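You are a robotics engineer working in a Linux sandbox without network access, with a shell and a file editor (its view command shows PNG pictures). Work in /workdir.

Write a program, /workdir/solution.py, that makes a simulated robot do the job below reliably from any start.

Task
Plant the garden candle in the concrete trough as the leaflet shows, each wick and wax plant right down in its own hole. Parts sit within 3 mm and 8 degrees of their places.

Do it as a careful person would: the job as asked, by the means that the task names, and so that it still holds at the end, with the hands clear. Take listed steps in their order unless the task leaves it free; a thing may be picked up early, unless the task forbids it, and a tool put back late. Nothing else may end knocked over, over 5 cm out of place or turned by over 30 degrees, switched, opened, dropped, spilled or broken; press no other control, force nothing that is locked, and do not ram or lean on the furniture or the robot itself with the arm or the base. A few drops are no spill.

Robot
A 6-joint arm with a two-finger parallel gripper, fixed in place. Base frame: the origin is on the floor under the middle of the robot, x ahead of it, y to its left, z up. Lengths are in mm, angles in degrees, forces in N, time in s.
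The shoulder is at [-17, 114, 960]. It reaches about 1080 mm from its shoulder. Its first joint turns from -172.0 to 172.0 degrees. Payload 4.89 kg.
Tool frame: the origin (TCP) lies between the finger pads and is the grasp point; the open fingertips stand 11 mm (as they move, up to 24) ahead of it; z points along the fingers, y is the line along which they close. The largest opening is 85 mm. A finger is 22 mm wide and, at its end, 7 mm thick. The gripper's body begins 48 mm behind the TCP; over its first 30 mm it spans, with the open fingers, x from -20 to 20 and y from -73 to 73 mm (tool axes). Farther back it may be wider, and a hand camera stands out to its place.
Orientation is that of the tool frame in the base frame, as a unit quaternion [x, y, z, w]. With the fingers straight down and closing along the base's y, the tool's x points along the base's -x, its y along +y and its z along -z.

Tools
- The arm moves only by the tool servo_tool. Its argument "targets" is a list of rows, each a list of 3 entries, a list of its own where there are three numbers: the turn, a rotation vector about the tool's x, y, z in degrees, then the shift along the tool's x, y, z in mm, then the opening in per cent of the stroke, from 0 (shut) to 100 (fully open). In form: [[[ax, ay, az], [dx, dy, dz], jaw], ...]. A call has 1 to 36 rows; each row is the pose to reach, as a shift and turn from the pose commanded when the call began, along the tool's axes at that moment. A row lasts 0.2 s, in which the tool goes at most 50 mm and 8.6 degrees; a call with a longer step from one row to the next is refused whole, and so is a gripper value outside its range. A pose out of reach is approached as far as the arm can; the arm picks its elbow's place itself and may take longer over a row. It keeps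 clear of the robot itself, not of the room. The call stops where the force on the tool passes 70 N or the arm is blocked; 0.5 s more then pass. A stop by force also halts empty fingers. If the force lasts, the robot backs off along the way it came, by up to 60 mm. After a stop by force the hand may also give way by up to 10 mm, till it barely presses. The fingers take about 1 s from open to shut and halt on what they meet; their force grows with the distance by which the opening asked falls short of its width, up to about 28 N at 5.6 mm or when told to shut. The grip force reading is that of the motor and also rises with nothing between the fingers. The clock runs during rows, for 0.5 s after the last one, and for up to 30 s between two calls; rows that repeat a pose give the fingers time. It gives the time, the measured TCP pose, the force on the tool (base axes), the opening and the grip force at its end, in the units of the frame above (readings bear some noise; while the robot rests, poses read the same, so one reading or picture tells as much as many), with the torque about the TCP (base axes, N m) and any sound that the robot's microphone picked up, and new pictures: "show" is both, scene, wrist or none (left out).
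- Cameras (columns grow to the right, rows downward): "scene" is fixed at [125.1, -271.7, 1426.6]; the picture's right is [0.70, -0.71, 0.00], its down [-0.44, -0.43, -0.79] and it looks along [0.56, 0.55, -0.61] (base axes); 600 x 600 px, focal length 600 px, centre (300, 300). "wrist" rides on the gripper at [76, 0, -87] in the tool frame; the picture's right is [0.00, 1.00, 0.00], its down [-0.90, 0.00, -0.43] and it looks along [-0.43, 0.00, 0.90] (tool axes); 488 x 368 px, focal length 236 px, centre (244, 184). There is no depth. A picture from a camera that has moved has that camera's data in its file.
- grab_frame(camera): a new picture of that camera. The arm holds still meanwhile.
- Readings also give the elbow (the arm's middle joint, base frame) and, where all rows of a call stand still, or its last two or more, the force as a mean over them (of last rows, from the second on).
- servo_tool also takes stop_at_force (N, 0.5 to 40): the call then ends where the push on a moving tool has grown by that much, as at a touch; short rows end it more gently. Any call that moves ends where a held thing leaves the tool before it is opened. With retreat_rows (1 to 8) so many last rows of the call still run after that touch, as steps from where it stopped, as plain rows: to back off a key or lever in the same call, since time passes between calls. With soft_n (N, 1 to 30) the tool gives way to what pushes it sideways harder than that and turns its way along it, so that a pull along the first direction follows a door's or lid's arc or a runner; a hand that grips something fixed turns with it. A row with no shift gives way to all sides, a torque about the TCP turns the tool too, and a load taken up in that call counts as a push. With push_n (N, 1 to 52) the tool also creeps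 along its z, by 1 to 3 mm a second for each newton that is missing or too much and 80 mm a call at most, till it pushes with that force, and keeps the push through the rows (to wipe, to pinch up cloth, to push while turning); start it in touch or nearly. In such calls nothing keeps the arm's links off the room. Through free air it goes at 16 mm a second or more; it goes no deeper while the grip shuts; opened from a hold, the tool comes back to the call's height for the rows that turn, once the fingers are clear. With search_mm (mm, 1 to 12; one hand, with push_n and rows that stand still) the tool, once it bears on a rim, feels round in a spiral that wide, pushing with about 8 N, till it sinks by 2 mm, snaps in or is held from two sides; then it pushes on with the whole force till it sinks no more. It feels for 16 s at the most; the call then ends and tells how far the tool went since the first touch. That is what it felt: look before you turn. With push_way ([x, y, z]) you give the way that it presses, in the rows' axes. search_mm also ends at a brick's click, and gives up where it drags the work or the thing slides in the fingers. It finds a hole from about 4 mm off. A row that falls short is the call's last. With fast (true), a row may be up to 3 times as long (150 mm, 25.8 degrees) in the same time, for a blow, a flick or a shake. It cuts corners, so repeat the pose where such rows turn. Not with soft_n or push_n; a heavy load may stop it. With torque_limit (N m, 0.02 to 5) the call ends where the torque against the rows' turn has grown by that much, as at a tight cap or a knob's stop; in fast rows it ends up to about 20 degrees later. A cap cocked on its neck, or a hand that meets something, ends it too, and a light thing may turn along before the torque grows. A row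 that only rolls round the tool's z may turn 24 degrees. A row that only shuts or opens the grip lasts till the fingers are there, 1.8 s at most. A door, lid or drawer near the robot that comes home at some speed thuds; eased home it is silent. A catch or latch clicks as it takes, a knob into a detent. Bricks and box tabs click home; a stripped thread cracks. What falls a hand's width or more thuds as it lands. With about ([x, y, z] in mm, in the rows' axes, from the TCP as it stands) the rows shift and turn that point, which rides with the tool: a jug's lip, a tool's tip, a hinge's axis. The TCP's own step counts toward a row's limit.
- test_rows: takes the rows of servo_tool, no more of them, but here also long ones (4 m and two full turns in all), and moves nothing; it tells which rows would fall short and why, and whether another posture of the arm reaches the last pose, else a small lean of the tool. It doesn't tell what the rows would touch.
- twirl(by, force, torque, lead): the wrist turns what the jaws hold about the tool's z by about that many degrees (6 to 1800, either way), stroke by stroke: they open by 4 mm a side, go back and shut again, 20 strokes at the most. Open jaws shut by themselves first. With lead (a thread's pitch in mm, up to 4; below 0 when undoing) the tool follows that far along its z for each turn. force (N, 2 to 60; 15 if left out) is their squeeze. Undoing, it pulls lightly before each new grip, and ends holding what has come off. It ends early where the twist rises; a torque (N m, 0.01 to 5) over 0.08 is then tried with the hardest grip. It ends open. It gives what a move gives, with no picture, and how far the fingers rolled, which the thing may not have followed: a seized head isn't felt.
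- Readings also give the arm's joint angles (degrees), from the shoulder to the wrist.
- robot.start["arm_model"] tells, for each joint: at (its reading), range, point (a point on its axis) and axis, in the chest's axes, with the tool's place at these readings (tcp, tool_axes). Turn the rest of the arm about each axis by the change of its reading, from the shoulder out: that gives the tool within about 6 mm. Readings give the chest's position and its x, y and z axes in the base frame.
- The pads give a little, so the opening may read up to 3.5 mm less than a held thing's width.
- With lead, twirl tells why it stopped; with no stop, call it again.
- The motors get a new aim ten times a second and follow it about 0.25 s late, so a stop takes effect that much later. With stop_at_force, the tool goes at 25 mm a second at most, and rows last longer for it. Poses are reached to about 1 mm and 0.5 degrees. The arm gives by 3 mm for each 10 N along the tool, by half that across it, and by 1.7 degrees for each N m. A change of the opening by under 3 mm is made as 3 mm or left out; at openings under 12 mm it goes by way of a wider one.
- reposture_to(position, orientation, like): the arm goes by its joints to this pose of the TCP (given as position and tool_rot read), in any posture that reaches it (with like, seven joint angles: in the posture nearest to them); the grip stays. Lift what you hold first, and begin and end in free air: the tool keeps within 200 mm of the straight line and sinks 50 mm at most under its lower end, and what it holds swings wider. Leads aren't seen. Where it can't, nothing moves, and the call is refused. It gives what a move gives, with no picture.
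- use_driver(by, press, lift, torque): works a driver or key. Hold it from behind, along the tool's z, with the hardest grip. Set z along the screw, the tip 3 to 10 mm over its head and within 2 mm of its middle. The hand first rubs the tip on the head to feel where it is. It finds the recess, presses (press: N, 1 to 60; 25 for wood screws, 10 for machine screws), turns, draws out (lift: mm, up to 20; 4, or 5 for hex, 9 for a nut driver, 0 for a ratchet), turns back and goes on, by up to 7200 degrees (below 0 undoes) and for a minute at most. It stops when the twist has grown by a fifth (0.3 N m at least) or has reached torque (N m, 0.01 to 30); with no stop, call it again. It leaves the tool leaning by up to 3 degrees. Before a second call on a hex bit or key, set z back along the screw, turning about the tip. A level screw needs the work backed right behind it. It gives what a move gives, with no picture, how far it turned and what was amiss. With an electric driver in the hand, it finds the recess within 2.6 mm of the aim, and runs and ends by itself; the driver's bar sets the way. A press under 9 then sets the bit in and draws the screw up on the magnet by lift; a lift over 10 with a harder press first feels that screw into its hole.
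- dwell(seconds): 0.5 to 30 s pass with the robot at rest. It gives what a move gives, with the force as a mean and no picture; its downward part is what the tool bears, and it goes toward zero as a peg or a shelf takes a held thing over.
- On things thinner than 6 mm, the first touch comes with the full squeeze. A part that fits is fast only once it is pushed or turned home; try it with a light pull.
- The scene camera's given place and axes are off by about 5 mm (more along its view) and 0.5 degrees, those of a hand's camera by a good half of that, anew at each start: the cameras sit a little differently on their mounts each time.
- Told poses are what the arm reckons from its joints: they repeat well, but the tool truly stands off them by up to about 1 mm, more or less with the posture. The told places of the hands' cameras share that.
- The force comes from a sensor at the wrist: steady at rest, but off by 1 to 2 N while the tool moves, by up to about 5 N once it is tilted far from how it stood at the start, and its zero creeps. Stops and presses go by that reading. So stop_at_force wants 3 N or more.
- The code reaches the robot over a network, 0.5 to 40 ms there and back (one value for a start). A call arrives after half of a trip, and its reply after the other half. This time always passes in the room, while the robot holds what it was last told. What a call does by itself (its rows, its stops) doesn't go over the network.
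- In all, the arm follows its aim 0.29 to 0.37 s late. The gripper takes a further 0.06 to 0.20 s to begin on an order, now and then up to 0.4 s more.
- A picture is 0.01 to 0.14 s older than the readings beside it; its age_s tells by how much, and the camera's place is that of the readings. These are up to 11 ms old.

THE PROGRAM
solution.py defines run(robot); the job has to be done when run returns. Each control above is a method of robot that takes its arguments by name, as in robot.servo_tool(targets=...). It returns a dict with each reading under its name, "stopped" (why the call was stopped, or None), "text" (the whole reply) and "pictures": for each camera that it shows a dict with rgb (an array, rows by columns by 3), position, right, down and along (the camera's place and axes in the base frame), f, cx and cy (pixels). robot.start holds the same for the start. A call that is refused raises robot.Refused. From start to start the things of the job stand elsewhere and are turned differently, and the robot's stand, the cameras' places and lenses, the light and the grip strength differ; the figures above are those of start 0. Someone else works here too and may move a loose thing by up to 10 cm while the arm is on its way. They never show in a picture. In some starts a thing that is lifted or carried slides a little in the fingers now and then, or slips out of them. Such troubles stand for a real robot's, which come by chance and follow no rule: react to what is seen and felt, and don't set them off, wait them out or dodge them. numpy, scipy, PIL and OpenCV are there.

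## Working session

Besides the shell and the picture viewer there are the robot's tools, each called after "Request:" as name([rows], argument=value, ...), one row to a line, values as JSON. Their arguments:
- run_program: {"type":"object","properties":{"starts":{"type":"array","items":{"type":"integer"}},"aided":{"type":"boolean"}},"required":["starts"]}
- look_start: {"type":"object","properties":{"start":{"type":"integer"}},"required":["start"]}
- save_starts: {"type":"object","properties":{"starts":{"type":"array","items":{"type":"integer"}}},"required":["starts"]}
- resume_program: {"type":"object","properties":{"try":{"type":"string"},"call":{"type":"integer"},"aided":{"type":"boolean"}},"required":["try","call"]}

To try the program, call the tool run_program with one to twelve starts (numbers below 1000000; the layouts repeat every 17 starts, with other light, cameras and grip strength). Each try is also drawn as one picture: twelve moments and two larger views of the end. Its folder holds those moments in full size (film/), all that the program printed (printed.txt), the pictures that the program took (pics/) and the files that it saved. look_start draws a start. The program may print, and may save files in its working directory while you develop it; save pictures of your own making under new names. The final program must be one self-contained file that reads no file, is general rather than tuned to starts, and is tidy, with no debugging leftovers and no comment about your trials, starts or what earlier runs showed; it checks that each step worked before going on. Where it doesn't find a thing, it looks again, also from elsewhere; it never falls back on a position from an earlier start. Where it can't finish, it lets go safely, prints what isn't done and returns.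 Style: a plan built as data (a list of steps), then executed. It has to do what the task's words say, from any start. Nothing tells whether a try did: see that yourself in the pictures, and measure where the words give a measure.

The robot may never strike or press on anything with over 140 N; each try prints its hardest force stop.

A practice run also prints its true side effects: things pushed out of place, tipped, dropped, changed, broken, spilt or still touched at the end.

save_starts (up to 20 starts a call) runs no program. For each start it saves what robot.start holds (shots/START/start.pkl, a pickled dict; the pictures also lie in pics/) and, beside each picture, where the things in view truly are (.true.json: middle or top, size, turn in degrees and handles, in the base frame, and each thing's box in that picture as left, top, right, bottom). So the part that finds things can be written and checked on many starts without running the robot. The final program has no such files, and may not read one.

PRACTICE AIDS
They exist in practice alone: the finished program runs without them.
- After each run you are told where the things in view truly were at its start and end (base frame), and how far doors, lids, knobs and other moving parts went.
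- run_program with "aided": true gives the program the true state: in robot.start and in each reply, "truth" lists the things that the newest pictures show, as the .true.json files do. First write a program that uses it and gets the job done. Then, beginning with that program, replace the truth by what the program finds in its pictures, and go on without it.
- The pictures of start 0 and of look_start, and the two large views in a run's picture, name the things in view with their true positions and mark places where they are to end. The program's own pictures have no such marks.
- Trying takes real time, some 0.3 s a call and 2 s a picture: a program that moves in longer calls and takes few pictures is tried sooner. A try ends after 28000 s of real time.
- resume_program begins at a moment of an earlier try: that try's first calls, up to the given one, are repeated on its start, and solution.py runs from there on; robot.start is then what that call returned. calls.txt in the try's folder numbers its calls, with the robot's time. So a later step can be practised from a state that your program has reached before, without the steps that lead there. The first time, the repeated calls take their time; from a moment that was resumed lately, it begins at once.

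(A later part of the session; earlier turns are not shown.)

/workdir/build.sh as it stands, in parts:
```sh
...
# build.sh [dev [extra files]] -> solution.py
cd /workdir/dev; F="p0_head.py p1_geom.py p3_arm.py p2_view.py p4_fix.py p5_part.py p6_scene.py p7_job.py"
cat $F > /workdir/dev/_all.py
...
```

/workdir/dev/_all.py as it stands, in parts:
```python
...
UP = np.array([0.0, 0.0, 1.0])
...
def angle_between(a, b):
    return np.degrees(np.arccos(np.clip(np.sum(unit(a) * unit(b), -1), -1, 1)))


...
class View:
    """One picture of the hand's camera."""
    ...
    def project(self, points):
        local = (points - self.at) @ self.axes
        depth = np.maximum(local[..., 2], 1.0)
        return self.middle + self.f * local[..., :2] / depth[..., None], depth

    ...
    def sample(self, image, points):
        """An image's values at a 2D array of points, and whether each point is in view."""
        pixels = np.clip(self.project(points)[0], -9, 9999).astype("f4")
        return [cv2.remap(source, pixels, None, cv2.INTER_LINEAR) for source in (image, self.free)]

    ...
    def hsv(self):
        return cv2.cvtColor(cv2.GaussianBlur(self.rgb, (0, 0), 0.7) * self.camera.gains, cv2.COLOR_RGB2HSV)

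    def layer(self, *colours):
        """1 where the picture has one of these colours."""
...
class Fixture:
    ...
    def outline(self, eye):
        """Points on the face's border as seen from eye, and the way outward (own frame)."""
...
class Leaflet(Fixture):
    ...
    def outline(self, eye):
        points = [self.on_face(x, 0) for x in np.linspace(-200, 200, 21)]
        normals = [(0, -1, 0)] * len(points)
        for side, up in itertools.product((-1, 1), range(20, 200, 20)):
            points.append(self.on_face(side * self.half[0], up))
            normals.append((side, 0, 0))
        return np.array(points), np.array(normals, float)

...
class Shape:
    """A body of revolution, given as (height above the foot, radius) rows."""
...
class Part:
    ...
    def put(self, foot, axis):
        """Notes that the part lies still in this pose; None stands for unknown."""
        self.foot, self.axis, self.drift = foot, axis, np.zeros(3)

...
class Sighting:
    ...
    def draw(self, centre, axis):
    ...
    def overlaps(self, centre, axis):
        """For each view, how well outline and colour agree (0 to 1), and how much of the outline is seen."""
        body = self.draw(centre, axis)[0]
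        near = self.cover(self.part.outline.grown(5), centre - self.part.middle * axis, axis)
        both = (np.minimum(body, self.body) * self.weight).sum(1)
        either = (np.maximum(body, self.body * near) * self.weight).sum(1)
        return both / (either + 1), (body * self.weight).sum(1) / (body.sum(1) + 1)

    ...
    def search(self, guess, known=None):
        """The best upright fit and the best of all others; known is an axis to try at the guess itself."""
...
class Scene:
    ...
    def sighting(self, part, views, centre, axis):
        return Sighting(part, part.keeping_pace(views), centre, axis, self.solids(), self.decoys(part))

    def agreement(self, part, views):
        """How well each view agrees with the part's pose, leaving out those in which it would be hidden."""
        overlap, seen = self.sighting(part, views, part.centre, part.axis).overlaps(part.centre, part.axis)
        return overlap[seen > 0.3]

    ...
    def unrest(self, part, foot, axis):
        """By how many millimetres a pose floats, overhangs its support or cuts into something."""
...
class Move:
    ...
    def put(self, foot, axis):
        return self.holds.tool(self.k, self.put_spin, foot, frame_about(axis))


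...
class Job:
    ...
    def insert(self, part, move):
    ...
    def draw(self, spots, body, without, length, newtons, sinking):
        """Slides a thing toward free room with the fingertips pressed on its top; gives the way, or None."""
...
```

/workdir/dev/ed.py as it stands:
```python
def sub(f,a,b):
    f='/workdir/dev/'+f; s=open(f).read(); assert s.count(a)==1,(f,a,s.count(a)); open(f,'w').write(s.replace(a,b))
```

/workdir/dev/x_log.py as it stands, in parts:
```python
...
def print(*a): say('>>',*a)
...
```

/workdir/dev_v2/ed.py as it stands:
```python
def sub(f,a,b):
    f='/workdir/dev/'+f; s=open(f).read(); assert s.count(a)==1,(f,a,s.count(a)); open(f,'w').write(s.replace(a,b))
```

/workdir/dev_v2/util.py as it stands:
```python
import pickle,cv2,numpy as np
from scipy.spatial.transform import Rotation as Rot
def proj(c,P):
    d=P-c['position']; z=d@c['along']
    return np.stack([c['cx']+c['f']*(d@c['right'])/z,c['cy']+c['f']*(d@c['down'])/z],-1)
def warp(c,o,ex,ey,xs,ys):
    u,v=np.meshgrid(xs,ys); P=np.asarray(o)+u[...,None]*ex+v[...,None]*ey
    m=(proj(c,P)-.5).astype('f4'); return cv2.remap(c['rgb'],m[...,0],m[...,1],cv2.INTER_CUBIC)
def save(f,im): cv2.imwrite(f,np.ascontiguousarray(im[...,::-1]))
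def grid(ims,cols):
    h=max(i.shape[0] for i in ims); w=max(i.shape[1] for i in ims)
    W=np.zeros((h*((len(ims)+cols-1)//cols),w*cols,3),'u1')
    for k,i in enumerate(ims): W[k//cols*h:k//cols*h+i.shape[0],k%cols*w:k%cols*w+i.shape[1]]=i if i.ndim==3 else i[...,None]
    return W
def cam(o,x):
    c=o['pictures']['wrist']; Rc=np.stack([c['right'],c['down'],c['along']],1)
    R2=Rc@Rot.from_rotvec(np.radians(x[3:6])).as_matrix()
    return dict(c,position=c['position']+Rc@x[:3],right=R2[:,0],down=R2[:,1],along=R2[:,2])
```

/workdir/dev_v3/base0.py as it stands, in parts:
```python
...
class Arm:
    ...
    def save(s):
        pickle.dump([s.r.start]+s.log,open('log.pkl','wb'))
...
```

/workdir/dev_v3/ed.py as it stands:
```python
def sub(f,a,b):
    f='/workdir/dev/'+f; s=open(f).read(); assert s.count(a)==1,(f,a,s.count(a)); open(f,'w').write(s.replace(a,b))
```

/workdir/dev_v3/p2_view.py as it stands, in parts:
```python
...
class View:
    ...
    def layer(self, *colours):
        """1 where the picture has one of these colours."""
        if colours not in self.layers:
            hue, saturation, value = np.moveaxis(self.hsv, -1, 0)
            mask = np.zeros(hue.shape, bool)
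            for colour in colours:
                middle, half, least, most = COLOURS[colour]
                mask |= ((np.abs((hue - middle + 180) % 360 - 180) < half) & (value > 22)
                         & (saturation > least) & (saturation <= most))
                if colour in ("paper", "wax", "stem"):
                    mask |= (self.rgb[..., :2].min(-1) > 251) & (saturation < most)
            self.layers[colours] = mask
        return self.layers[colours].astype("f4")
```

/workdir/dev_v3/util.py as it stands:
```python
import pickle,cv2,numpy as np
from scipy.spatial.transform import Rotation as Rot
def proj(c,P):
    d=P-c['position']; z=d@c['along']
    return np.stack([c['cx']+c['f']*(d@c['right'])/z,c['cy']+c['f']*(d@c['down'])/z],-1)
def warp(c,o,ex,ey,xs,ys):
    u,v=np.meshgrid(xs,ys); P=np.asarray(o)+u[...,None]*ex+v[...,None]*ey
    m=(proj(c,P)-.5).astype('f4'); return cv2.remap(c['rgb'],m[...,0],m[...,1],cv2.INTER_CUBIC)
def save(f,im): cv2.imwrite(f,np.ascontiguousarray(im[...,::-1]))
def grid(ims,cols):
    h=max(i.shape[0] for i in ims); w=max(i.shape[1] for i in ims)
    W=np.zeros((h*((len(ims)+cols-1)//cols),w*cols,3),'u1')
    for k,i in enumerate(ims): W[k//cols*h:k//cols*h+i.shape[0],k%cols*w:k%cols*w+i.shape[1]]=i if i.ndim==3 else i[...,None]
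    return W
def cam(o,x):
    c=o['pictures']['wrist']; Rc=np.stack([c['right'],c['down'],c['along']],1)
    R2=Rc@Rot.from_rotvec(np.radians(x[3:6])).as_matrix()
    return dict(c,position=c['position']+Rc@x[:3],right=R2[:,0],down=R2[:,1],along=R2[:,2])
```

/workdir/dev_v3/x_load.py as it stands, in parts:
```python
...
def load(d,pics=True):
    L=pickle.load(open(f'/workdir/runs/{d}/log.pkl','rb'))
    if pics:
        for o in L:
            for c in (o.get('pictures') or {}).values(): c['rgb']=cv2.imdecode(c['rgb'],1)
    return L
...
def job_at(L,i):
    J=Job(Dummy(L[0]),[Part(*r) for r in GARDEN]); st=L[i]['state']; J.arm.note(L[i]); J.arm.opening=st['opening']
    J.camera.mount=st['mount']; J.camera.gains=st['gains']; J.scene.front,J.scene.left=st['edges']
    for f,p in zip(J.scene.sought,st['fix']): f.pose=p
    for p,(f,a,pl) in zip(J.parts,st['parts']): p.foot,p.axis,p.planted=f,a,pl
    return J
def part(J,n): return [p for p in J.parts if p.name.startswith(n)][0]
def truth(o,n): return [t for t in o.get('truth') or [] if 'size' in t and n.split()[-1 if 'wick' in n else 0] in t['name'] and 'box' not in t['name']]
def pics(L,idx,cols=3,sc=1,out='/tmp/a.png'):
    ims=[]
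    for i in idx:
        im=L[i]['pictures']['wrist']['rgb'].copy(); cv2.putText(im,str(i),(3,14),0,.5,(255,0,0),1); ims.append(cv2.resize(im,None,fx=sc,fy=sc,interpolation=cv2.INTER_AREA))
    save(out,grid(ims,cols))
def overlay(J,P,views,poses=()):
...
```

```bash
cd /workdir && export OMP_NUM_THREADS=1 && cat > dev/mk_wick.py <<'EOF'
# cut-outs round upright wicks with truth: /tmp/wick.pkl
exec(open('/workdir/dev/x_load.py').read())
out=[]
for d in sorted(sum([glob.glob(f'/workdir/runs/{a}*') for a in sys.argv[1:]],[])):
    d=os.path.basename(d); L=load(d,False)
    idx=[i for i,o in enumerate(L) if i>16 and o.get('pictures') and 'wrist' in o['pictures'] and 'joint angles' in o]
    for i in idx:
        o=L[i]; T=[t for t in truth(o,'wick') if round(t['centre'][2]) in (771,792)]
        T=[t for t in T if np.linalg.norm(np.array(t['centre'])-o['pictures']['wrist']['position'])<330]
        if T: out.append((d,i,[t['centre'] for t in T]))
pickle.dump(out,open('/tmp/wick.pkl','wb')); print(len(out))
EOF
python dev/mk_wick.py 014 015 018 019 022
cat > dev/t_wick.py <<'EOF'
exec(open('/workdir/dev/x_load.py').read())
import itertools
cases=pickle.load(open('/tmp/wick.pkl','rb'))
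for d,rows in itertools.groupby(cases,key=lambda r:r[0]):
    if sys.argv[1:] and not any(d.startswith(a) for a in sys.argv[1:]): continue
    L=load(d,False); A={771:[],792:[]}; px=[]
    rows=list(rows)
    for _,i,cs in rows[::max(len(rows)//30,1)]:
        c=L[i]['pictures']['wrist']; c['rgb']=cv2.imdecode(c['rgb'],1); J=job_at(L,i); v=View(L[i],J.camera)
        for cen in cs:
            P=min(J.parts[:2],key=lambda p:np.inf if p.foot is None else np.linalg.norm(p.centre-cen))
            if P.foot is None or np.linalg.norm(P.centre-cen)>4: continue
            a=J.scene.agreement(P,[v]); A[round(cen[2])]+=list(a)
            if len(a):
                h,seen=v.sample(v.hsv,(P.foot+np.outer(np.linspace(20,46,8),UP))[None]); px+=list(h[0][seen[0]>.9])
    px=np.array(px); np.set_printoptions(precision=2)
    print(d[:14].ljust(14),'board',np.percentile(A[771] or [0],[10,50]),'trough',np.percentile(A[792] or [0],[10,50]),'hue',np.percentile(px[:,0],[20,50,80]).round(),'sat',np.percentile(px[:,1],[10,30,50,90]),'v',np.percentile(px[:,2],[10,50,90]).round(),flush=True)
EOF
(python dev/t_wick.py 014 015 022 > /tmp/m1.txt 2>&1 &  python dev/t_wick.py 018 019 > /tmp/m2.txt 2>&1; wait); cat /tmp/m1.txt /tmp/m2.txt
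```

```text
3332
014_start1     board [0.57 0.82] trough [0.53 0.69] hue [23. 24. 25.] sat [0.43 0.51 0.55 0.61] v [60. 72. 92.]
014_start12    board [0.65 0.77] trough [0.65 0.77] hue [22. 24. 24.] sat [0.46 0.51 0.52 0.6 ] v [ 57.  75. 104.]
014_start16    board [0.64 0.8 ] trough [0.61 0.8 ] hue [23. 24. 25.] sat [0.44 0.5  0.53 0.61] v [ 67.  84. 110.]
014_start2     board [0.66 0.81] trough [0.67 0.77] hue [23. 24. 25.] sat [0.44 0.48 0.52 0.6 ] v [ 73.  91. 121.]
014_start3     board [0.52 0.79] trough [0.58 0.77] hue [22. 24. 25.] sat [0.41 0.49 0.52 0.57] v [ 79. 104. 130.]
014_start4     board [0.79 0.87] trough [0.51 0.67] hue [23. 23. 24.] sat [0.43 0.49 0.52 0.59] v [ 61.  79. 102.]
014_start6     board [0.7  0.84] trough [0.53 0.71] hue [23. 24. 25.] sat [0.4  0.48 0.53 0.59] v [ 84. 106. 133.]
014_start7     board [0.76 0.8 ] trough [0.42 0.69] hue [22. 24. 25.] sat [0.42 0.49 0.53 0.59] v [ 73.  92. 114.]
015_start0     board [0.55 0.72] trough [0.42 0.71] hue [22. 24. 25.] sat [0.39 0.49 0.52 0.6 ] v [ 67.  90. 114.]
015_start10    board [0.63 0.81] trough [0.37 0.62] hue [23. 24. 25.] sat [0.42 0.5  0.53 0.59] v [ 65.  85. 105.]
015_start11    board [0.72 0.8 ] trough [0.36 0.71] hue [22. 24. 25.] sat [0.44 0.49 0.52 0.59] v [ 65.  90. 110.]
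015_start13    board [0.44 0.77] trough [0.38 0.7 ] hue [22. 24. 25.] sat [0.42 0.48 0.53 0.59] v [ 67.  85. 111.]
015_start14    board [0.67 0.8 ] trough [0.56 0.7 ] hue [22. 24. 25.] sat [0.44 0.5  0.54 0.62] v [ 58.  77. 103.]
015_start15    board [0.57 0.78] trough [0.58 0.76] hue [22. 24. 25.] sat [0.43 0.51 0.53 0.59] v [ 54.  72. 105.]
015_start5     board [0.47 0.79] trough [0.58 0.7 ] hue [22. 23. 24.] sat [0.43 0.48 0.51 0.57] v [ 80. 115. 153.]
015_start8     board [0.75 0.82] trough [0.58 0.75] hue [22. 23. 25.] sat [0.46 0.5  0.53 0.58] v [ 62.  82. 105.]
015_start9     board [0.64 0.82] trough [0.45 0.63] hue [22. 24. 25.] sat [0.4  0.46 0.49 0.57] v [ 65.  86. 112.]
022_start1702  board [0.55 0.84] trough [0.44 0.73] hue [23. 24. 25.] sat [0.42 0.49 0.53 0.59] v [ 61.  88. 118.]
022_start1706  board [0.61 0.82] trough [0.44 0.68] hue [22. 23. 24.] sat [0.4  0.47 0.51 0.58] v [ 72.  94. 118.]
018_start18    board [0.73 0.82] trough [0.48 0.74] hue [22. 24. 25.] sat [0.44 0.51 0.54 0.62] v [ 50.  77. 100.]
018_start19    board [0.71 0.84] trough [0.48 0.7 ] hue [22. 23. 25.] sat [0.44 0.5  0.54 0.6 ] v [54. 75. 99.]
018_start20    board [0.67 0.82] trough [0.39 0.68] hue [22. 24. 25.] sat [0.43 0.48 0.53 0.59] v [ 67.  88. 111.]
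018_start21    board [0.57 0.83] trough [0.42 0.64] hue [23. 24. 25.] sat [0.41 0.51 0.55 0.61] v [ 54.  85. 104.]
018_start23    board [0.65 0.82] trough [0.61 0.75] hue [23. 24. 25.] sat [0.43 0.49 0.53 0.59] v [ 64.  83. 109.]
018_start24    board [0.69 0.81] trough [0.53 0.73] hue [22. 24. 25.] sat [0.42 0.5  0.52 0.59] v [ 67.  91. 126.]
018_start28    board [0.66 0.75] trough [0.51 0.67] hue [22. 24. 25.] sat [0.41 0.47 0.51 0.6 ] v [ 70.  91. 117.]
018_start29    board [0.56 0.81] trough [0.65 0.78] hue [22. 23. 24.] sat [0.46 0.51 0.56 0.6 ] v [55. 77. 92.]
018_start33    board [0.53 0.75] trough [0.57 0.72] hue [22. 24. 25.] sat [0.44 0.49 0.51 0.6 ] v [ 64.  84. 107.]
019_start10    board [0.65 0.8 ] trough [0.54 0.65] hue [22. 24. 25.] sat [0.46 0.5  0.54 0.6 ] v [ 63.  90. 114.]
019_start13    board [0.56 0.78] trough [0.6  0.79] hue [23. 24. 25.] sat [0.42 0.49 0.52 0.61] v [ 65.  84. 105.]
019_start14    board [0.59 0.79] trough [0.61 0.75] hue [22. 24. 25.] sat [0.47 0.51 0.55 0.61] v [51. 75. 98.]
019_start15    board [0.58 0.76] trough [0.62 0.74] hue [23. 24. 25.] sat [0.45 0.49 0.52 0.58] v [61. 73. 96.]
019_start2     board [0.59 0.77] trough [0.4 0.7] hue [22. 23. 25.] sat [0.43 0.49 0.52 0.6 ] v [ 62.  92. 113.]
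019_start29    board [0.67 0.75] trough [0.55 0.66] hue [22. 24. 25.] sat [0.44 0.51 0.54 0.62] v [52. 72. 94.]
019_start5     board [0.74 0.82] trough [0.34 0.71] hue [22. 23. 26.] sat [0.34 0.44 0.47 0.57] v [ 80. 107. 131.]
019_start8     board [0.7  0.76] trough [0.51 0.74] hue [22. 23. 25.] sat [0.42 0.49 0.52 0.59] v [ 58.  76. 103.]
019_start9     board [0.79 0.87] trough [0.44 0.69] hue [22. 24. 24.] sat [0.41 0.48 0.51 0.59] v [ 70.  90. 118.]
```

```bash
cd /workdir && export OMP_NUM_THREADS=1 && cat > dev/mk_wick2.py <<'EOF'
exec(open('/workdir/dev/x_load.py').read())
import itertools
cases=pickle.load(open('/tmp/wick.pkl','rb')); out=[]
for d,rows in itertools.groupby(cases,key=lambda r:r[0]):
    L=load(d,False); rows=list(rows)
    for _,i,cs in rows[::max(len(rows)//22,1)]:
        o={k:L[i][k] for k in ('pictures','clock','joint angles','width','tool_rot','position','state')}; J=job_at(L,i); ks=[]
        for cen in cs:
            k=min(range(2),key=lambda k:np.inf if J.parts[k].foot is None else np.linalg.norm(J.parts[k].centre-cen)); P=J.parts[k]
            if P.foot is not None and np.linalg.norm(P.centre-cen)<4: ks.append((k,cen))
        if ks: out.append((d,i,o,ks))
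pickle.dump((L[0],out),open('/tmp/wick2.pkl','wb')); print(len(out))
EOF
python dev/mk_wick2.py
cat > dev/t_wick2.py <<'EOF'
exec(open('/workdir/dev/x_load.py').read())
L0,cases=pickle.load(open('/tmp/wick2.pkl','rb')); res=[]
for d,i,o,ks in cases:
    o=copy.deepcopy(o); c=o['pictures']['wrist']; c['rgb']=cv2.imdecode(c['rgb'],1); J=job_at([L0,o],1); v=View(o,J.camera)
    for k,cen in ks:
        P=J.parts[k]; a=J.scene.agreement(P,[v])
        if len(a):
            c=v.project(P.centre)[0].astype(int); im=None
            if a[0]<0.5 and 30<c[0]<458 and 30<c[1]<338:
                im=cv2.resize(v.rgb.astype('u1')[c[1]-30:c[1]+30,c[0]-30:c[0]+30],None,fx=3,fy=3,interpolation=cv2.INTER_NEAREST)
                m=cv2.resize(v.layer('brown')[c[1]-30:c[1]+30,c[0]-30:c[0]+30],None,fx=3,fy=3,interpolation=cv2.INTER_NEAREST)>0
                im[(cv2.dilate(m.astype('u1'),np.ones((3,3)))>0)&~m]=(255,255,0)
                px=(v.project(P.foot+P.outline.points)[0]-c+30.5)*3; cv2.polylines(im,[cv2.convexHull((px*16).astype('i4'))],True,(0,0,255),1,cv2.LINE_AA,4)
                cv2.putText(im,'%.2f'%a[0],(2,12),0,.45,(255,0,0),1)
            res.append((a[0],angle_between(v.at-P.centre,UP),np.linalg.norm(v.at-P.centre),cen[2],im))
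A=np.array([r[:4] for r in res]); np.set_printoptions(precision=2)
for z in (771,792):
  for lo,hi in ((0,15),(15,25),(25,40),(40,90)):
    print(z,lo,hi,*[(m.sum(),np.percentile(A[m,0],[3,10,50]) if m.any() else '') for m in [(abs(A[:,3]-z)<3)&(A[:,1]>lo)&(A[:,1]<=hi)&(A[:,2]>a)&(A[:,2]<=b) for a,b in ((0,215),(215,400))]])
ims=[r[4] for r in res if r[4] is not None]; print(len(ims),len(res))
save('/tmp/a.png',grid(ims[::max(len(ims)//40,1)][:40],10))
EOF
python dev/t_wick2.py
```

```text
956
771 0 15 (np.int64(16), array([0.36, 0.4 , 0.5 ])) (np.int64(2), array([0.61, 0.62, 0.7 ]))
771 15 25 (np.int64(85), array([0.59, 0.65, 0.79])) (np.int64(1), array([0.74, 0.74, 0.74]))
771 25 40 (np.int64(49), array([0.6 , 0.66, 0.82])) (np.int64(4), array([0.7 , 0.71, 0.76]))
771 40 90 (np.int64(33), array([0.58, 0.7 , 0.85])) (np.int64(9), array([0.65, 0.67, 0.77]))
792 0 15 (np.int64(70), array([0.29, 0.37, 0.53])) (np.int64(15), array([0.36, 0.38, 0.49]))
792 15 25 (np.int64(101), array([0.31, 0.41, 0.66])) (np.int64(31), array([0.34, 0.41, 0.67]))
792 25 40 (np.int64(132), array([0.57, 0.65, 0.77])) (np.int64(100), array([0.53, 0.59, 0.72]))
792 40 90 (np.int64(81), array([0.59, 0.67, 0.82])) (np.int64(122), array([0.38, 0.53, 0.72]))
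79 851
```

View /tmp/a.png

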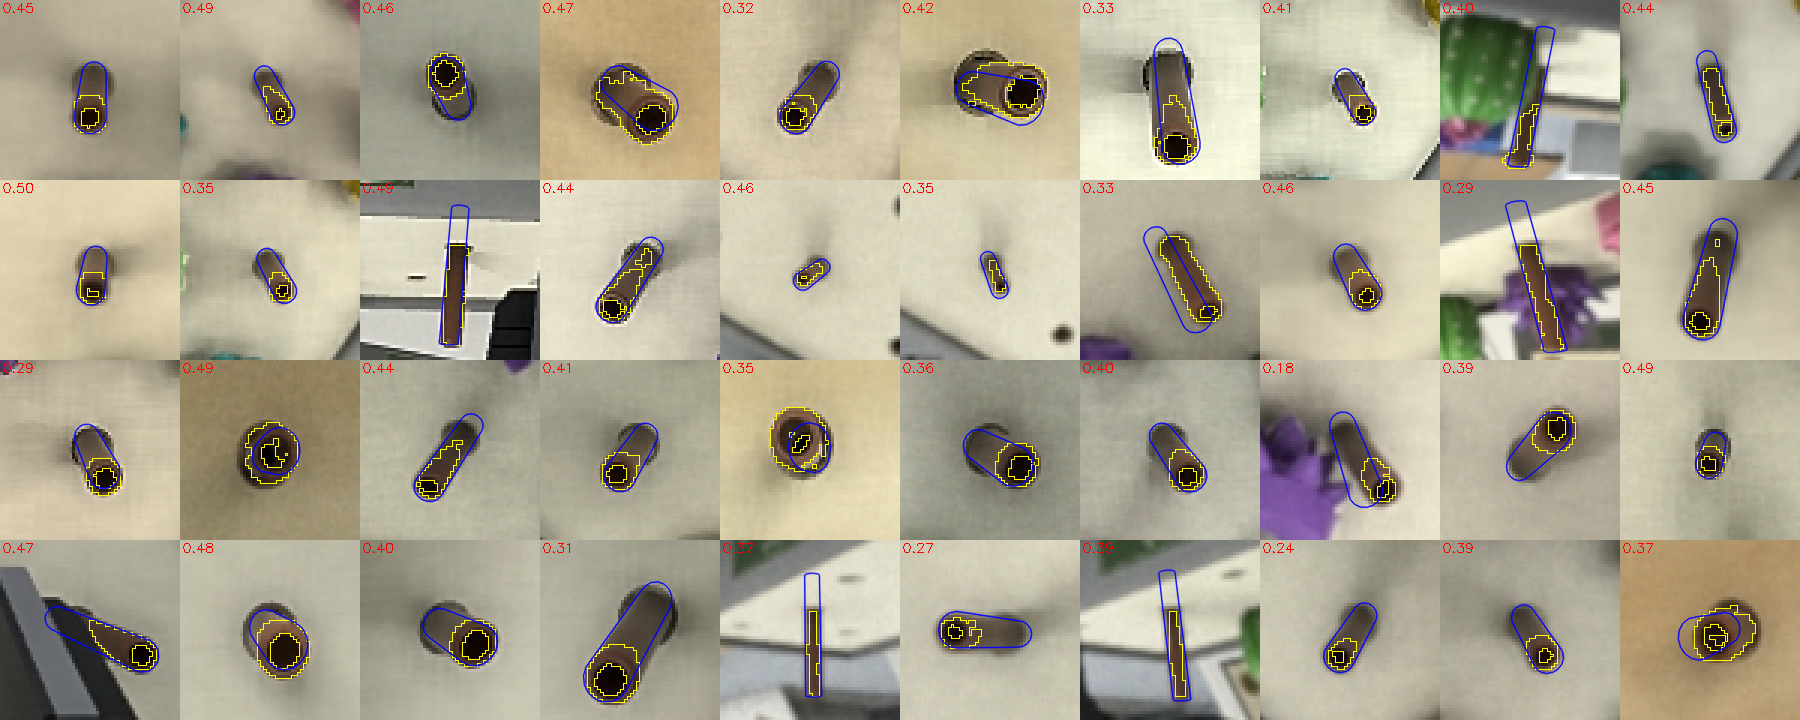

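```bash
cd /workdir && export OMP_NUM_THREADS=1 && cat > /tmp/w3.py <<'EOF'
exec(open('/workdir/dev/x_load.py').read())
L0,cases=pickle.load(open('/tmp/wick2.pkl','rb')); IN={771:[],792:[]}; OUT={771:[],792:[]}
for d,i,o,ks in cases:
    o=copy.deepcopy(o); c=o['pictures']['wrist']; c['rgb']=cv2.imdecode(c['rgb'],1); J=job_at([L0,o],1); v=View(o,J.camera)
    for k,cen in ks:
        P=J.parts[k]
        if angle_between(v.at-P.centre,UP)>28 or abs(cen[2]-792)>1 and abs(cen[2]-771)>1: continue
        def mask(pts):
            m=np.zeros(v.free.shape,'u1'); cv2.fillConvexPoly(m,cv2.convexHull((v.project(pts)[0]*16).astype('i4')),1,cv2.LINE_8,4); return (m>0)&(v.free>0)
        a=mask(P.foot+Shape([(17,2.8),(52,2.8)]).points); b=mask(P.foot+Shape([(13,7),(54,7)]).points); c=mask(P.foot+Shape([(10,22),(54,22)]).points)
        IN[round(cen[2])].append(v.hsv[a]); OUT[round(cen[2])].append(v.hsv[c&~b])
ims=[]
for z in (771,792):
    im=np.zeros((400,600,3))
    for ch,S in ((0,IN),(1,OUT)):
        x=np.concatenate(S[z]); x=x[x[:,2]>30]; h=np.histogram2d(x[:,1],x[:,0],[80,60],[[0,.8],[0,60]])[0]
        im[...,ch]=cv2.resize(np.log1p(h)/np.log1p(h.max()),(600,400),interpolation=cv2.INTER_NEAREST)[::-1]*255
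    im=im.astype('u1').copy()
    for t in range(0,60,10): cv2.putText(im,str(t),(t*10,395),0,.4,(255,255,255))
    for t in range(1,8): cv2.putText(im,'.%d'%t,(0,400-t*50),0,.4,(255,255,255))
    cv2.rectangle(im,(155,400-180),(305,400-340),(255,255,255)); ims.append(im)
    x=np.concatenate(IN[z]); print(z,np.histogram(x[:,2],np.arange(0,200,10))[0])
save('/tmp/a.png',grid(ims,2))
EOF
python /tmp/w3.py
```

```text
771 [ 124 1182 1516 1224 1156 1411 2162 3775 4951 4671 3670 2445 1589  736  430  179   94   58   61]
792 [ 296 2131 2818 2307 1917 2427 4491 6538 7942 7763 6508 4327 2846 2050 1226  631  322  125   59]
```

View /tmp/a.png

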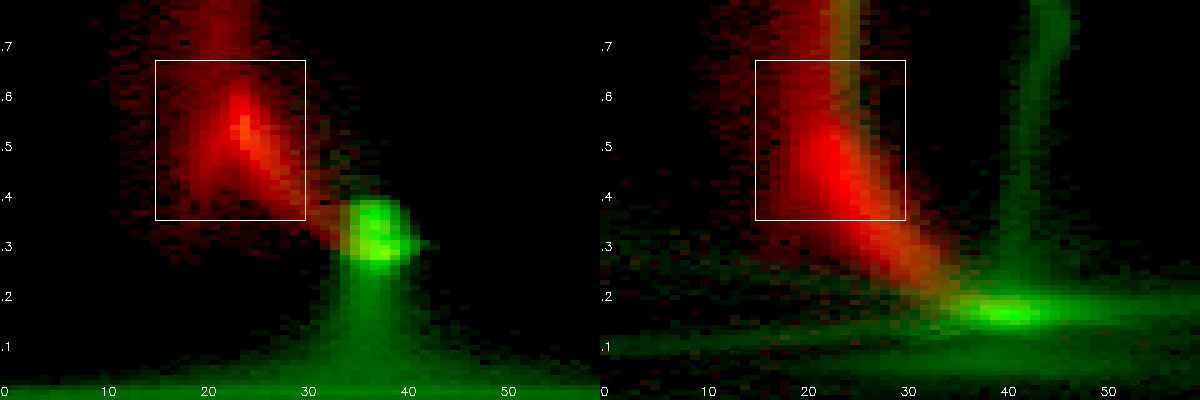

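```bash
cd /workdir && export OMP_NUM_THREADS=1 && cat dev/t_cases.py; cat dev/t_over.py; cat dev/mk_cases.py; ls -la /tmp/*.pkl
```

```text
exec(open('/workdir/dev/x_load.py').read())
import multiprocessing as mp
C=pickle.load(open('/tmp/cases.pkl','rb'))
def one(k):
    c=C[k]; L=copy.deepcopy(c['L'])
    for o in L[1:4]: o['pictures']['wrist']['rgb']=cv2.imdecode(o['pictures']['wrist']['rgb'],1)
    J=job_at(L,1); P=part(J,c['name']); V=[]; t=c['t']
    if P.foot is None: return None
    for o in L[1:4]:
        V.append(View(o,J.camera)); ok=J.scene.find(P,V)
    tilt=angle_between(P.axis,UP); dt=abs(tilt-t['tilt'])
    if not P.has_stem: dt=min(dt,abs(180-tilt-t['tilt']))
    e=np.linalg.norm(P.foot+P.hull.top/2*P.axis-t['centre'])
    if not ok or dt>6.5 or e>3: print(k,c['d'],c['idx'],P.name,ok,t['tilt'],round(tilt),round(e,1),round(J.scene.unrest(P,P.foot,P.axis),1),flush=True)
    return e,dt
ks=[int(a) for a in sys.argv[1:]] or range(len(C))
with mp.Pool(2) as p: R=np.array([r for r in p.map(one,ks,4) if r])
print(len(R),np.percentile(R,[50,90,99],axis=0).T)
# overview find bench
exec(open('/workdir/dev/x_load.py').read())
import multiprocessing as mp
def one(d):
    L=load(d); ov=[i for i,o in enumerate(L) if i and 'survey' in o['tag'] and o.get('pictures')][-8:]
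    i=max(i for i,o in enumerate(L) if i and 'calibrate' in o['tag'])+1
    J=job_at(L,i); J.overview=[View(L[k],J.camera) for k in ov]
    for p in J.parts: p.put(None,None)
    t0=time.process_time(); J.take_stock(); cpu=time.process_time()-t0
    T={}
    for k in ov:
        for t in L[k].get('truth') or []:
            if 'size' in t: T[t['name'],tuple(np.round(np.array(t['centre'])/20)) if 'wick' in t['name'] else 0]=t
    out=[]
    for P in J.parts:
        tt=truth({'truth':list(T.values())},P.name)
        if P.foot is None: out.append(P.name[:6]+' MISSING'); continue
        c=P.foot+P.hull.top/2*P.axis; t=min(tt,key=lambda t:np.linalg.norm(c-t['centre']))
        e=np.linalg.norm(c-t['centre']); dt=angle_between(P.axis,UP)-t['tilt']
        if e>5 or abs(dt)>15: out.append(f"{P.name[:6]} e{e:.0f} tilt {t['tilt']}->{angle_between(P.axis,UP):.0f}")
    a,b=J.parts[:2]
    if a.foot is not None and b.foot is not None and np.linalg.norm(a.foot-b.foot)<10: out.append('SAME WICK')
    return d,round(cpu,1),out
ds=[os.path.basename(d) for a in sys.argv[1:] for d in sorted(glob.glob(f'/workdir/runs/{a}*'))]
with mp.Pool(2) as p:
    for r in p.map(one,ds,1): print(*r)
# collects the views of every finished examination into /tmp/cases.pkl
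exec(open('/workdir/dev/x_load.py').read())
C=[]
for d in sorted(sum([glob.glob(f'/workdir/runs/{a}*') for a in sys.argv[1:]],[])):
    d=os.path.basename(d); L=load(d,False)
    for i,o in enumerate(L):
        if i>3 and 'examine' in L[i-1]['tag'] and 'examine' not in o['tag'] and 'bring' in o['tag'] and o['part']==L[i-1]['part']:
            idx=[]; j=i-1
            while 'close_views' in L[j]['tag'] and 'recheck' not in L[j]['tag']:
                if L[j].get('pictures') and 'look_at' in L[j]['tag']: idx.insert(0,j)
                j-=1
            idx=idx[-3:]; J=job_at(L,i); P=part(J,o['part'])
            if len(idx)<3 or P.foot is None or not truth(L[idx[-1]],P.name): continue
            c=P.foot+P.hull.top/2*P.axis; T=[min(truth(L[k],P.name),key=lambda t:np.linalg.norm(c-t['centre'])) for k in idx if truth(L[k],P.name)]
            if np.linalg.norm(np.subtract(T[0]['centre'],T[-1]['centre']))>2: continue
            t=T[-1]; tilt=angle_between(P.axis,UP)
            C.append(dict(d=d,idx=idx,name=P.name,t=t,L=[L[0]]+[L[k] for k in idx]+[o],tilt=tilt))
            for x in C[-1]['L']: x.get('pictures',{}).pop('scene',None)
            if P.has_stem and (abs(tilt-t['tilt'])>7 or np.linalg.norm(c-t['centre'])>3): print(d,idx,P.name,t['tilt'],round(tilt),round(np.linalg.norm(c-t['centre']),1),'z',t['centre'][2])
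pickle.dump(C,open('/tmp/cases.pkl','wb')); print(len(C))
print(sorted((c['t']['tilt'],c['name'][:2]) for c in C if 0<c['t']['tilt']<85 and 'wick' not in c['name']))
-rw-r--r-- 1 agent agent     63382 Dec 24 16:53 /tmp/D.pkl
-rw-r--r-- 1 agent agent 389959674 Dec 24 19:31 /tmp/cases.pkl
-rw-r--r-- 1 agent agent       771 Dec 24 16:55 /tmp/out5.pkl
-rw-r--r-- 1 agent agent    224413 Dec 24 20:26 /tmp/wick.pkl
-rw-r--r-- 1 agent agent 251109506 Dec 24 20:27 /tmp/wick2.pkl
```

```bash
cd /workdir && export OMP_NUM_THREADS=1 && cat > /tmp/e4.py <<'EOF'
import sys; sys.path.insert(0,'/workdir/dev')
from ed import sub
sub('p2_view.py','''                    mask |= (self.rgb[..., :2].min(-1) > 251) & (saturation < most)
''','''                    mask |= (self.rgb[..., :2].min(-1) > 251) & (saturation < most)
            if colours == ("brown",):
                # Seen from its end, a wick has a dull side and a dark bore.
                dull = (np.abs(hue - middle) < half + 1) & (saturation > 0.28) & (saturation <= most)
                bore = cv2.morphologyEx(mask.astype("u1"), cv2.MORPH_CLOSE, np.ones((13, 13))) * (value < 55)
                mask |= (dull & (cv2.dilate(mask.astype("u1"), np.ones((21, 21))) > 0)) | (bore > 0)
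''')
EOF
python /tmp/e4.py; ./build.sh dev; python dev/t_wick2.py
```

```text
1834 ../solution.py
771 0 15 (np.int64(16), array([0.47, 0.5 , 0.63])) (np.int64(2), array([0.75, 0.75, 0.78]))
771 15 25 (np.int64(85), array([0.66, 0.74, 0.84])) (np.int64(1), array([0.81, 0.81, 0.81]))
771 25 40 (np.int64(49), array([0.63, 0.69, 0.86])) (np.int64(4), array([0.73, 0.73, 0.78]))
771 40 90 (np.int64(33), array([0.61, 0.7 , 0.88])) (np.int64(9), array([0.68, 0.68, 0.83]))
792 0 15 (np.int64(70), array([0.63, 0.68, 0.79])) (np.int64(15), array([0.72, 0.74, 0.81]))
792 15 25 (np.int64(101), array([0.53, 0.73, 0.82])) (np.int64(31), array([0.63, 0.71, 0.82]))
792 25 40 (np.int64(132), array([0.66, 0.75, 0.86])) (np.int64(100), array([0.65, 0.69, 0.83]))
792 40 90 (np.int64(81), array([0.65, 0.72, 0.84])) (np.int64(120), array([0.5 , 0.59, 0.78]))
12 849
```

View /tmp/a.png

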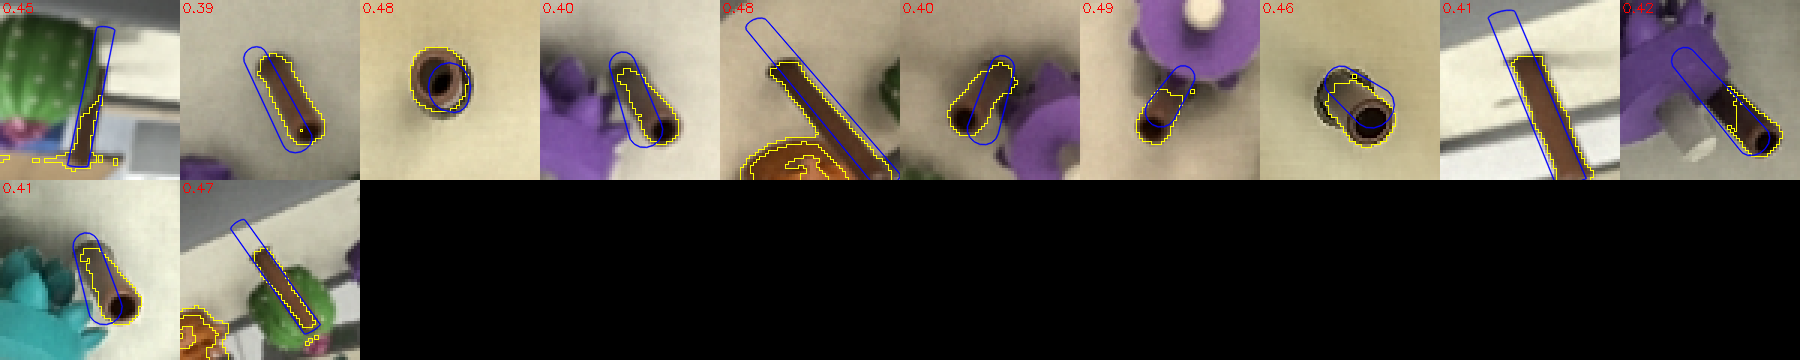

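```bash
cd /workdir && export OMP_NUM_THREADS=1 && python dev/mk_cases.py 014 015 018 019 022 | tail -8 | cut -c1-300; time python dev/t_cases.py
```

```text
018_start21 [114, 116, 117] orange rosette 90 80 0.5 z 759.0
018_start23 [139, 141, 143] orange rosette 0 29 2.7 z 759.0
018_start23 [163, 165, 166] orange rosette 49 0 2.9 z 796.0
019_start15 [204, 206, 207] purple rosette 60 53 0.3 z 798.0
019_start29 [147, 150, 151] round cactus 90 77 1.1 z 798.0
022_start1702 [102, 104, 106] orange rosette 0 37 4.2 z 759.0
537
[(34, 'te'), (42, 'ye'), (45, 'te'), (45, 'te'), (45, 'te'), (46, 'pu'), (46, 'te'), (46, 'te'), (46, 'te'), (46, 'te'), (46, 'te'), (46, 'te'), (47, 'or'), (47, 'or'), (47, 'or'), (47, 'or'), (47, 'or'), (47, 'pu'), (47, 'pu'), (47, 'pu'), (47, 'pu'), (47, 'pu'), (47, 'pu'), (47, 'pu'), (48, 'or'),
199 015_start8 [269, 272, 273] purple rosette True 90 82 1.4 0.0
269 018_start21 [114, 116, 117] orange rosette True 90 80 0.5 0.0
432 019_start15 [204, 206, 207] purple rosette True 60 53 0.3 0.0
459 019_start29 [147, 150, 151] round cactus True 90 77 1.1 0.0
521 022_start1702 [102, 104, 106] orange rosette True 0 37 4.2 0.0
537 [[0.8 1.5 2.3]
 [0.  2.1 5.7]]
real	3m49.929s
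user	7m22.551s
sys	0m2.260s
```

```bash
cd /workdir && export OMP_NUM_THREADS=1 && time python dev/t_over.py 014 015 018 019 022
```

```text
014_start1 4.7 []
014_start12 4.7 []
014_start16 4.8 []
014_start2 6.6 ['teal r e10 tilt 137->0']
014_start3 5.7 []
014_start4 5.0 ['yellow e4 tilt 0->43']
014_start6 6.9 ['round  e4 tilt 0->39']
014_start7 4.7 []
015_start0 5.9 []
015_start10 6.0 []
015_start11 4.5 []
015_start13 5.0 []
015_start14 4.5 []
015_start15 4.3 []
015_start5 4.9 ['pink b e5 tilt 0->54']
015_start8 5.0 []
015_start9 4.4 []
018_start18 4.7 []
018_start19 4.6 ['teal r e19 tilt 137->0']
018_start20 5.5 []
018_start21 5.3 []
018_start23 4.9 ['round  e4 tilt 0->50']
018_start24 4.8 []
018_start28 4.3 ['round  e5 tilt 0->179', 'orange e5 tilt 0->0']
018_start29 4.8 []
018_start33 4.4 ['pink b e1 tilt 0->53', 'yellow e5 tilt 0->43']
019_start10 5.8 []
019_start13 5.0 ['yellow e3 tilt 0->32']
019_start14 4.9 []
019_start15 4.4 []
019_start2 7.4 ['teal r e13 tilt 137->0']
019_start29 4.9 []
019_start5 4.9 []
019_start8 4.8 []
019_start9 4.4 []
022_start1702 6.2 ['round  e6 tilt 0->44', 'teal r e19 tilt 137->0']
022_start1706 4.9 ['round  e4 tilt 0->42']
real	1m47.605s
user	3m24.955s
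sys	0m2.878s
```

```bash
cd /workdir && export OMP_NUM_THREADS=1 && python dev/rep.py 022; cat > /tmp/o1.py <<'EOF'
exec(open('/workdir/dev/x_load.py').read())
ims=[]
for d,idx in (('022_start1702',[102,104,106]),('018_start23',[139,141,143])):
    L=load(d); J=job_at(L,idx[-1]+1); P=part(J,'orange'); V=[View(L[i],J.camera) for i in idx]
    t=truth(L[idx[-1]],'orange')[0]; foot=np.array(t['centre'])-19.5*UP
    print(d,P.foot,P.axis,foot,J.scene.unrest(P,P.foot,P.axis))
    S=J.scene.sighting(P,V,P.centre,None)
    for c,a,cost in S.search(P.centre,P.axis): print('  ',c,angle_between(a,UP).round(),round(cost,1),J.scene.unrest(P,c-P.middle*a,a).round(1),S.overlaps(c,a)[0].round(2)*100)
    ims+=overlay(J,P,V,[(foot,UP)])
save('/tmp/a.png',grid([cv2.resize(i,None,fx=1.5,fy=1.5) for i in ims],3))
EOF
python /tmp/o1.py
```

```text
022_start1702 262 calls 637.5 s press -1.0 8.5 OK | #20 teal 138 rest 90 drift 2.4; #27 teal rosette: it has shifted in the fingers; #28 teal rosette: it slipped from the fingers; #106 orange 37 ; #123 orange rosette: its top is felt 8.5 mm from where it belongs; #127 orange 51 ; #138 search orange [0.2, 0.9, -9.9] 3s; #218 teal 45 ; #229 search teal r [-0.5, 0.1, -10.1] 2s
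022_start1706 220 calls 529.1 s press -0.1 0.3 OK | 
022_start1702 [527.6 531.9 742.3] [-0.5 -0.3  0.8] [514.  524.  739.5] 0.0
   [514.6 524.7 764.5] 0.0 293.7 0.0 [88. 85. 83.]
   [514.8 524.7 762.5] 37.0 258.8 0.0 [88. 84. 82.]
018_start23 [582.6 510.7 741.8] [-0.4 -0.2  0.9] [572.  505.  739.5] 5.422795862483632
   [572.  505.3 763.9] 0.0 295.6 0.0 [86. 84. 87.]
   [572.1 505.3 763.4] 29.0 264.4 5.4 [86. 85. 86.]
```

View /tmp/a.png

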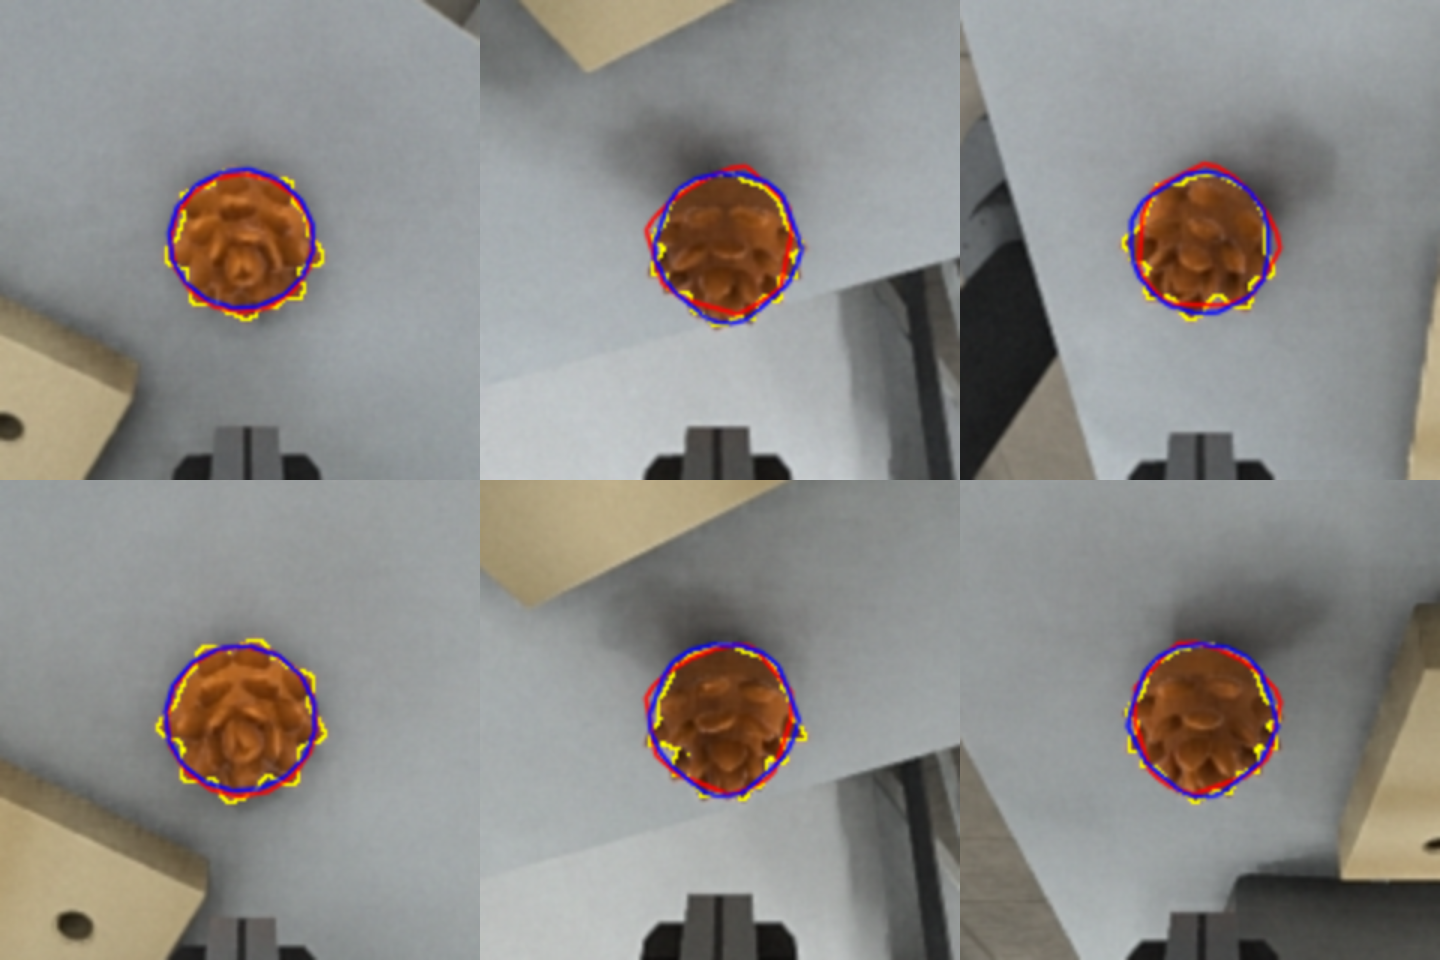

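```bash
cd /workdir && export OMP_NUM_THREADS=1 && cat > dev/t_ratio.py <<'EOF'
exec(open('/workdir/dev/x_load.py').read())
import multiprocessing as mp
C=pickle.load(open('/tmp/cases.pkl','rb'))
def one(k):
    c=C[k]; L=copy.deepcopy(c['L'])
    for o in L[1:4]: o['pictures']['wrist']['rgb']=cv2.imdecode(o['pictures']['wrist']['rgb'],1)
    J=job_at(L,1); P=part(J,c['name']); t=c['t']; V=[View(o,J.camera) for o in L[1:4]]
    P2=part(job_at(L,4),c['name']); P.put(P2.foot,P2.axis)
    S=J.scene.sighting(P,V,P.centre,None); fits=S.search(P.centre,P.axis)
    costs=[cost*(1+0.08*min(J.scene.unrest(P,ce-P.middle*a,a),6)) for ce,a,cost in fits]
    best=fits[int(t['tilt']>10)]; b=S.draw(*best[:2])[0]
    return k,P.colour,t['tilt'],angle_between(fits[1][1],UP),costs[0]/costs[1],np.sqrt((S.body*S.weight).sum()/(b*S.weight).sum())
ks=[k for k,c in enumerate(C) if 'wick' not in c['name'] and c['t']['tilt']<70 and (not sys.argv[1:] or c['name'][:2] in sys.argv[1:])]
with mp.Pool(2) as p: R=p.map(one,ks,4)
np.set_printoptions(precision=2)
for col in sorted({r[1] for r in R}):
    r=[x for x in R if x[1]==col]
    print(col,'size',np.percentile([x[5] for x in r],[5,50,95]),'\n   upright',[(round(float(x[4]),2),int(x[3])) for x in sorted(r,key=lambda x:-x[4]) if x[2]<10 and x[3]>27][:7],'\n   tilted',[(round(float(x[4]),2),x[2],int(x[3])) for x in sorted(r,key=lambda x:x[4]) if x[2]>=10][:7])
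EOF
time python dev/t_ratio.py
```

```text
dark green size [0.88 0.93 0.96] 
   upright [] 
   tilted []
light green size [0.95 0.97 1.01] 
   upright [(1.08, 172), (0.87, 171), (0.85, 173), (0.84, 172), (0.82, 172), (0.72, 173)] 
   tilted []
orange size [0.93 0.95 0.96] 
   upright [(1.13, 37), (1.1, 34), (1.09, 37), (1.02, 44), (1.01, 39), (0.98, 42), (0.96, 52)] 
   tilted [(1.2, 47, 50), (1.22, 49, 57), (1.39, 47, 47), (1.45, 48, 51), (1.47, 47, 46), (1.53, 47, 47), (1.94, 47, 46)]
pink size [0.97 0.99 0.99] 
   upright [] 
   tilted [(1.42, 51, 49), (1.75, 57, 56), (3.73, 58, 56), (5.02, 57, 53), (5.8, 51, 46), (6.93, 57, 55), (7.9, 51, 50)]
purple size [0.97 0.99 1.  ] 
   upright [(0.74, 27)] 
   tilted [(1.55, 55, 58), (1.66, 47, 46), (1.79, 60, 52), (2.03, 47, 47), (2.33, 47, 46), (2.39, 47, 46), (2.48, 46, 46)]
teal size [0.97 0.98 0.99] 
   upright [] 
   tilted [(1.39, 34, 30), (1.53, 46, 44), (1.61, 46, 44), (1.65, 46, 45), (2.02, 46, 45), (2.18, 45, 44), (2.34, 45, 43)]
yellow size [0.94 0.95 0.97] 
   upright [] 
   tilted [(1.59, 57, 49), (1.62, 54, 51), (2.23, 58, 59), (2.33, 57, 53), (2.85, 51, 51), (2.94, 51, 47), (3.07, 42, 39)]
real	0m59.208s
user	1m50.680s
sys	0m2.168s
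```

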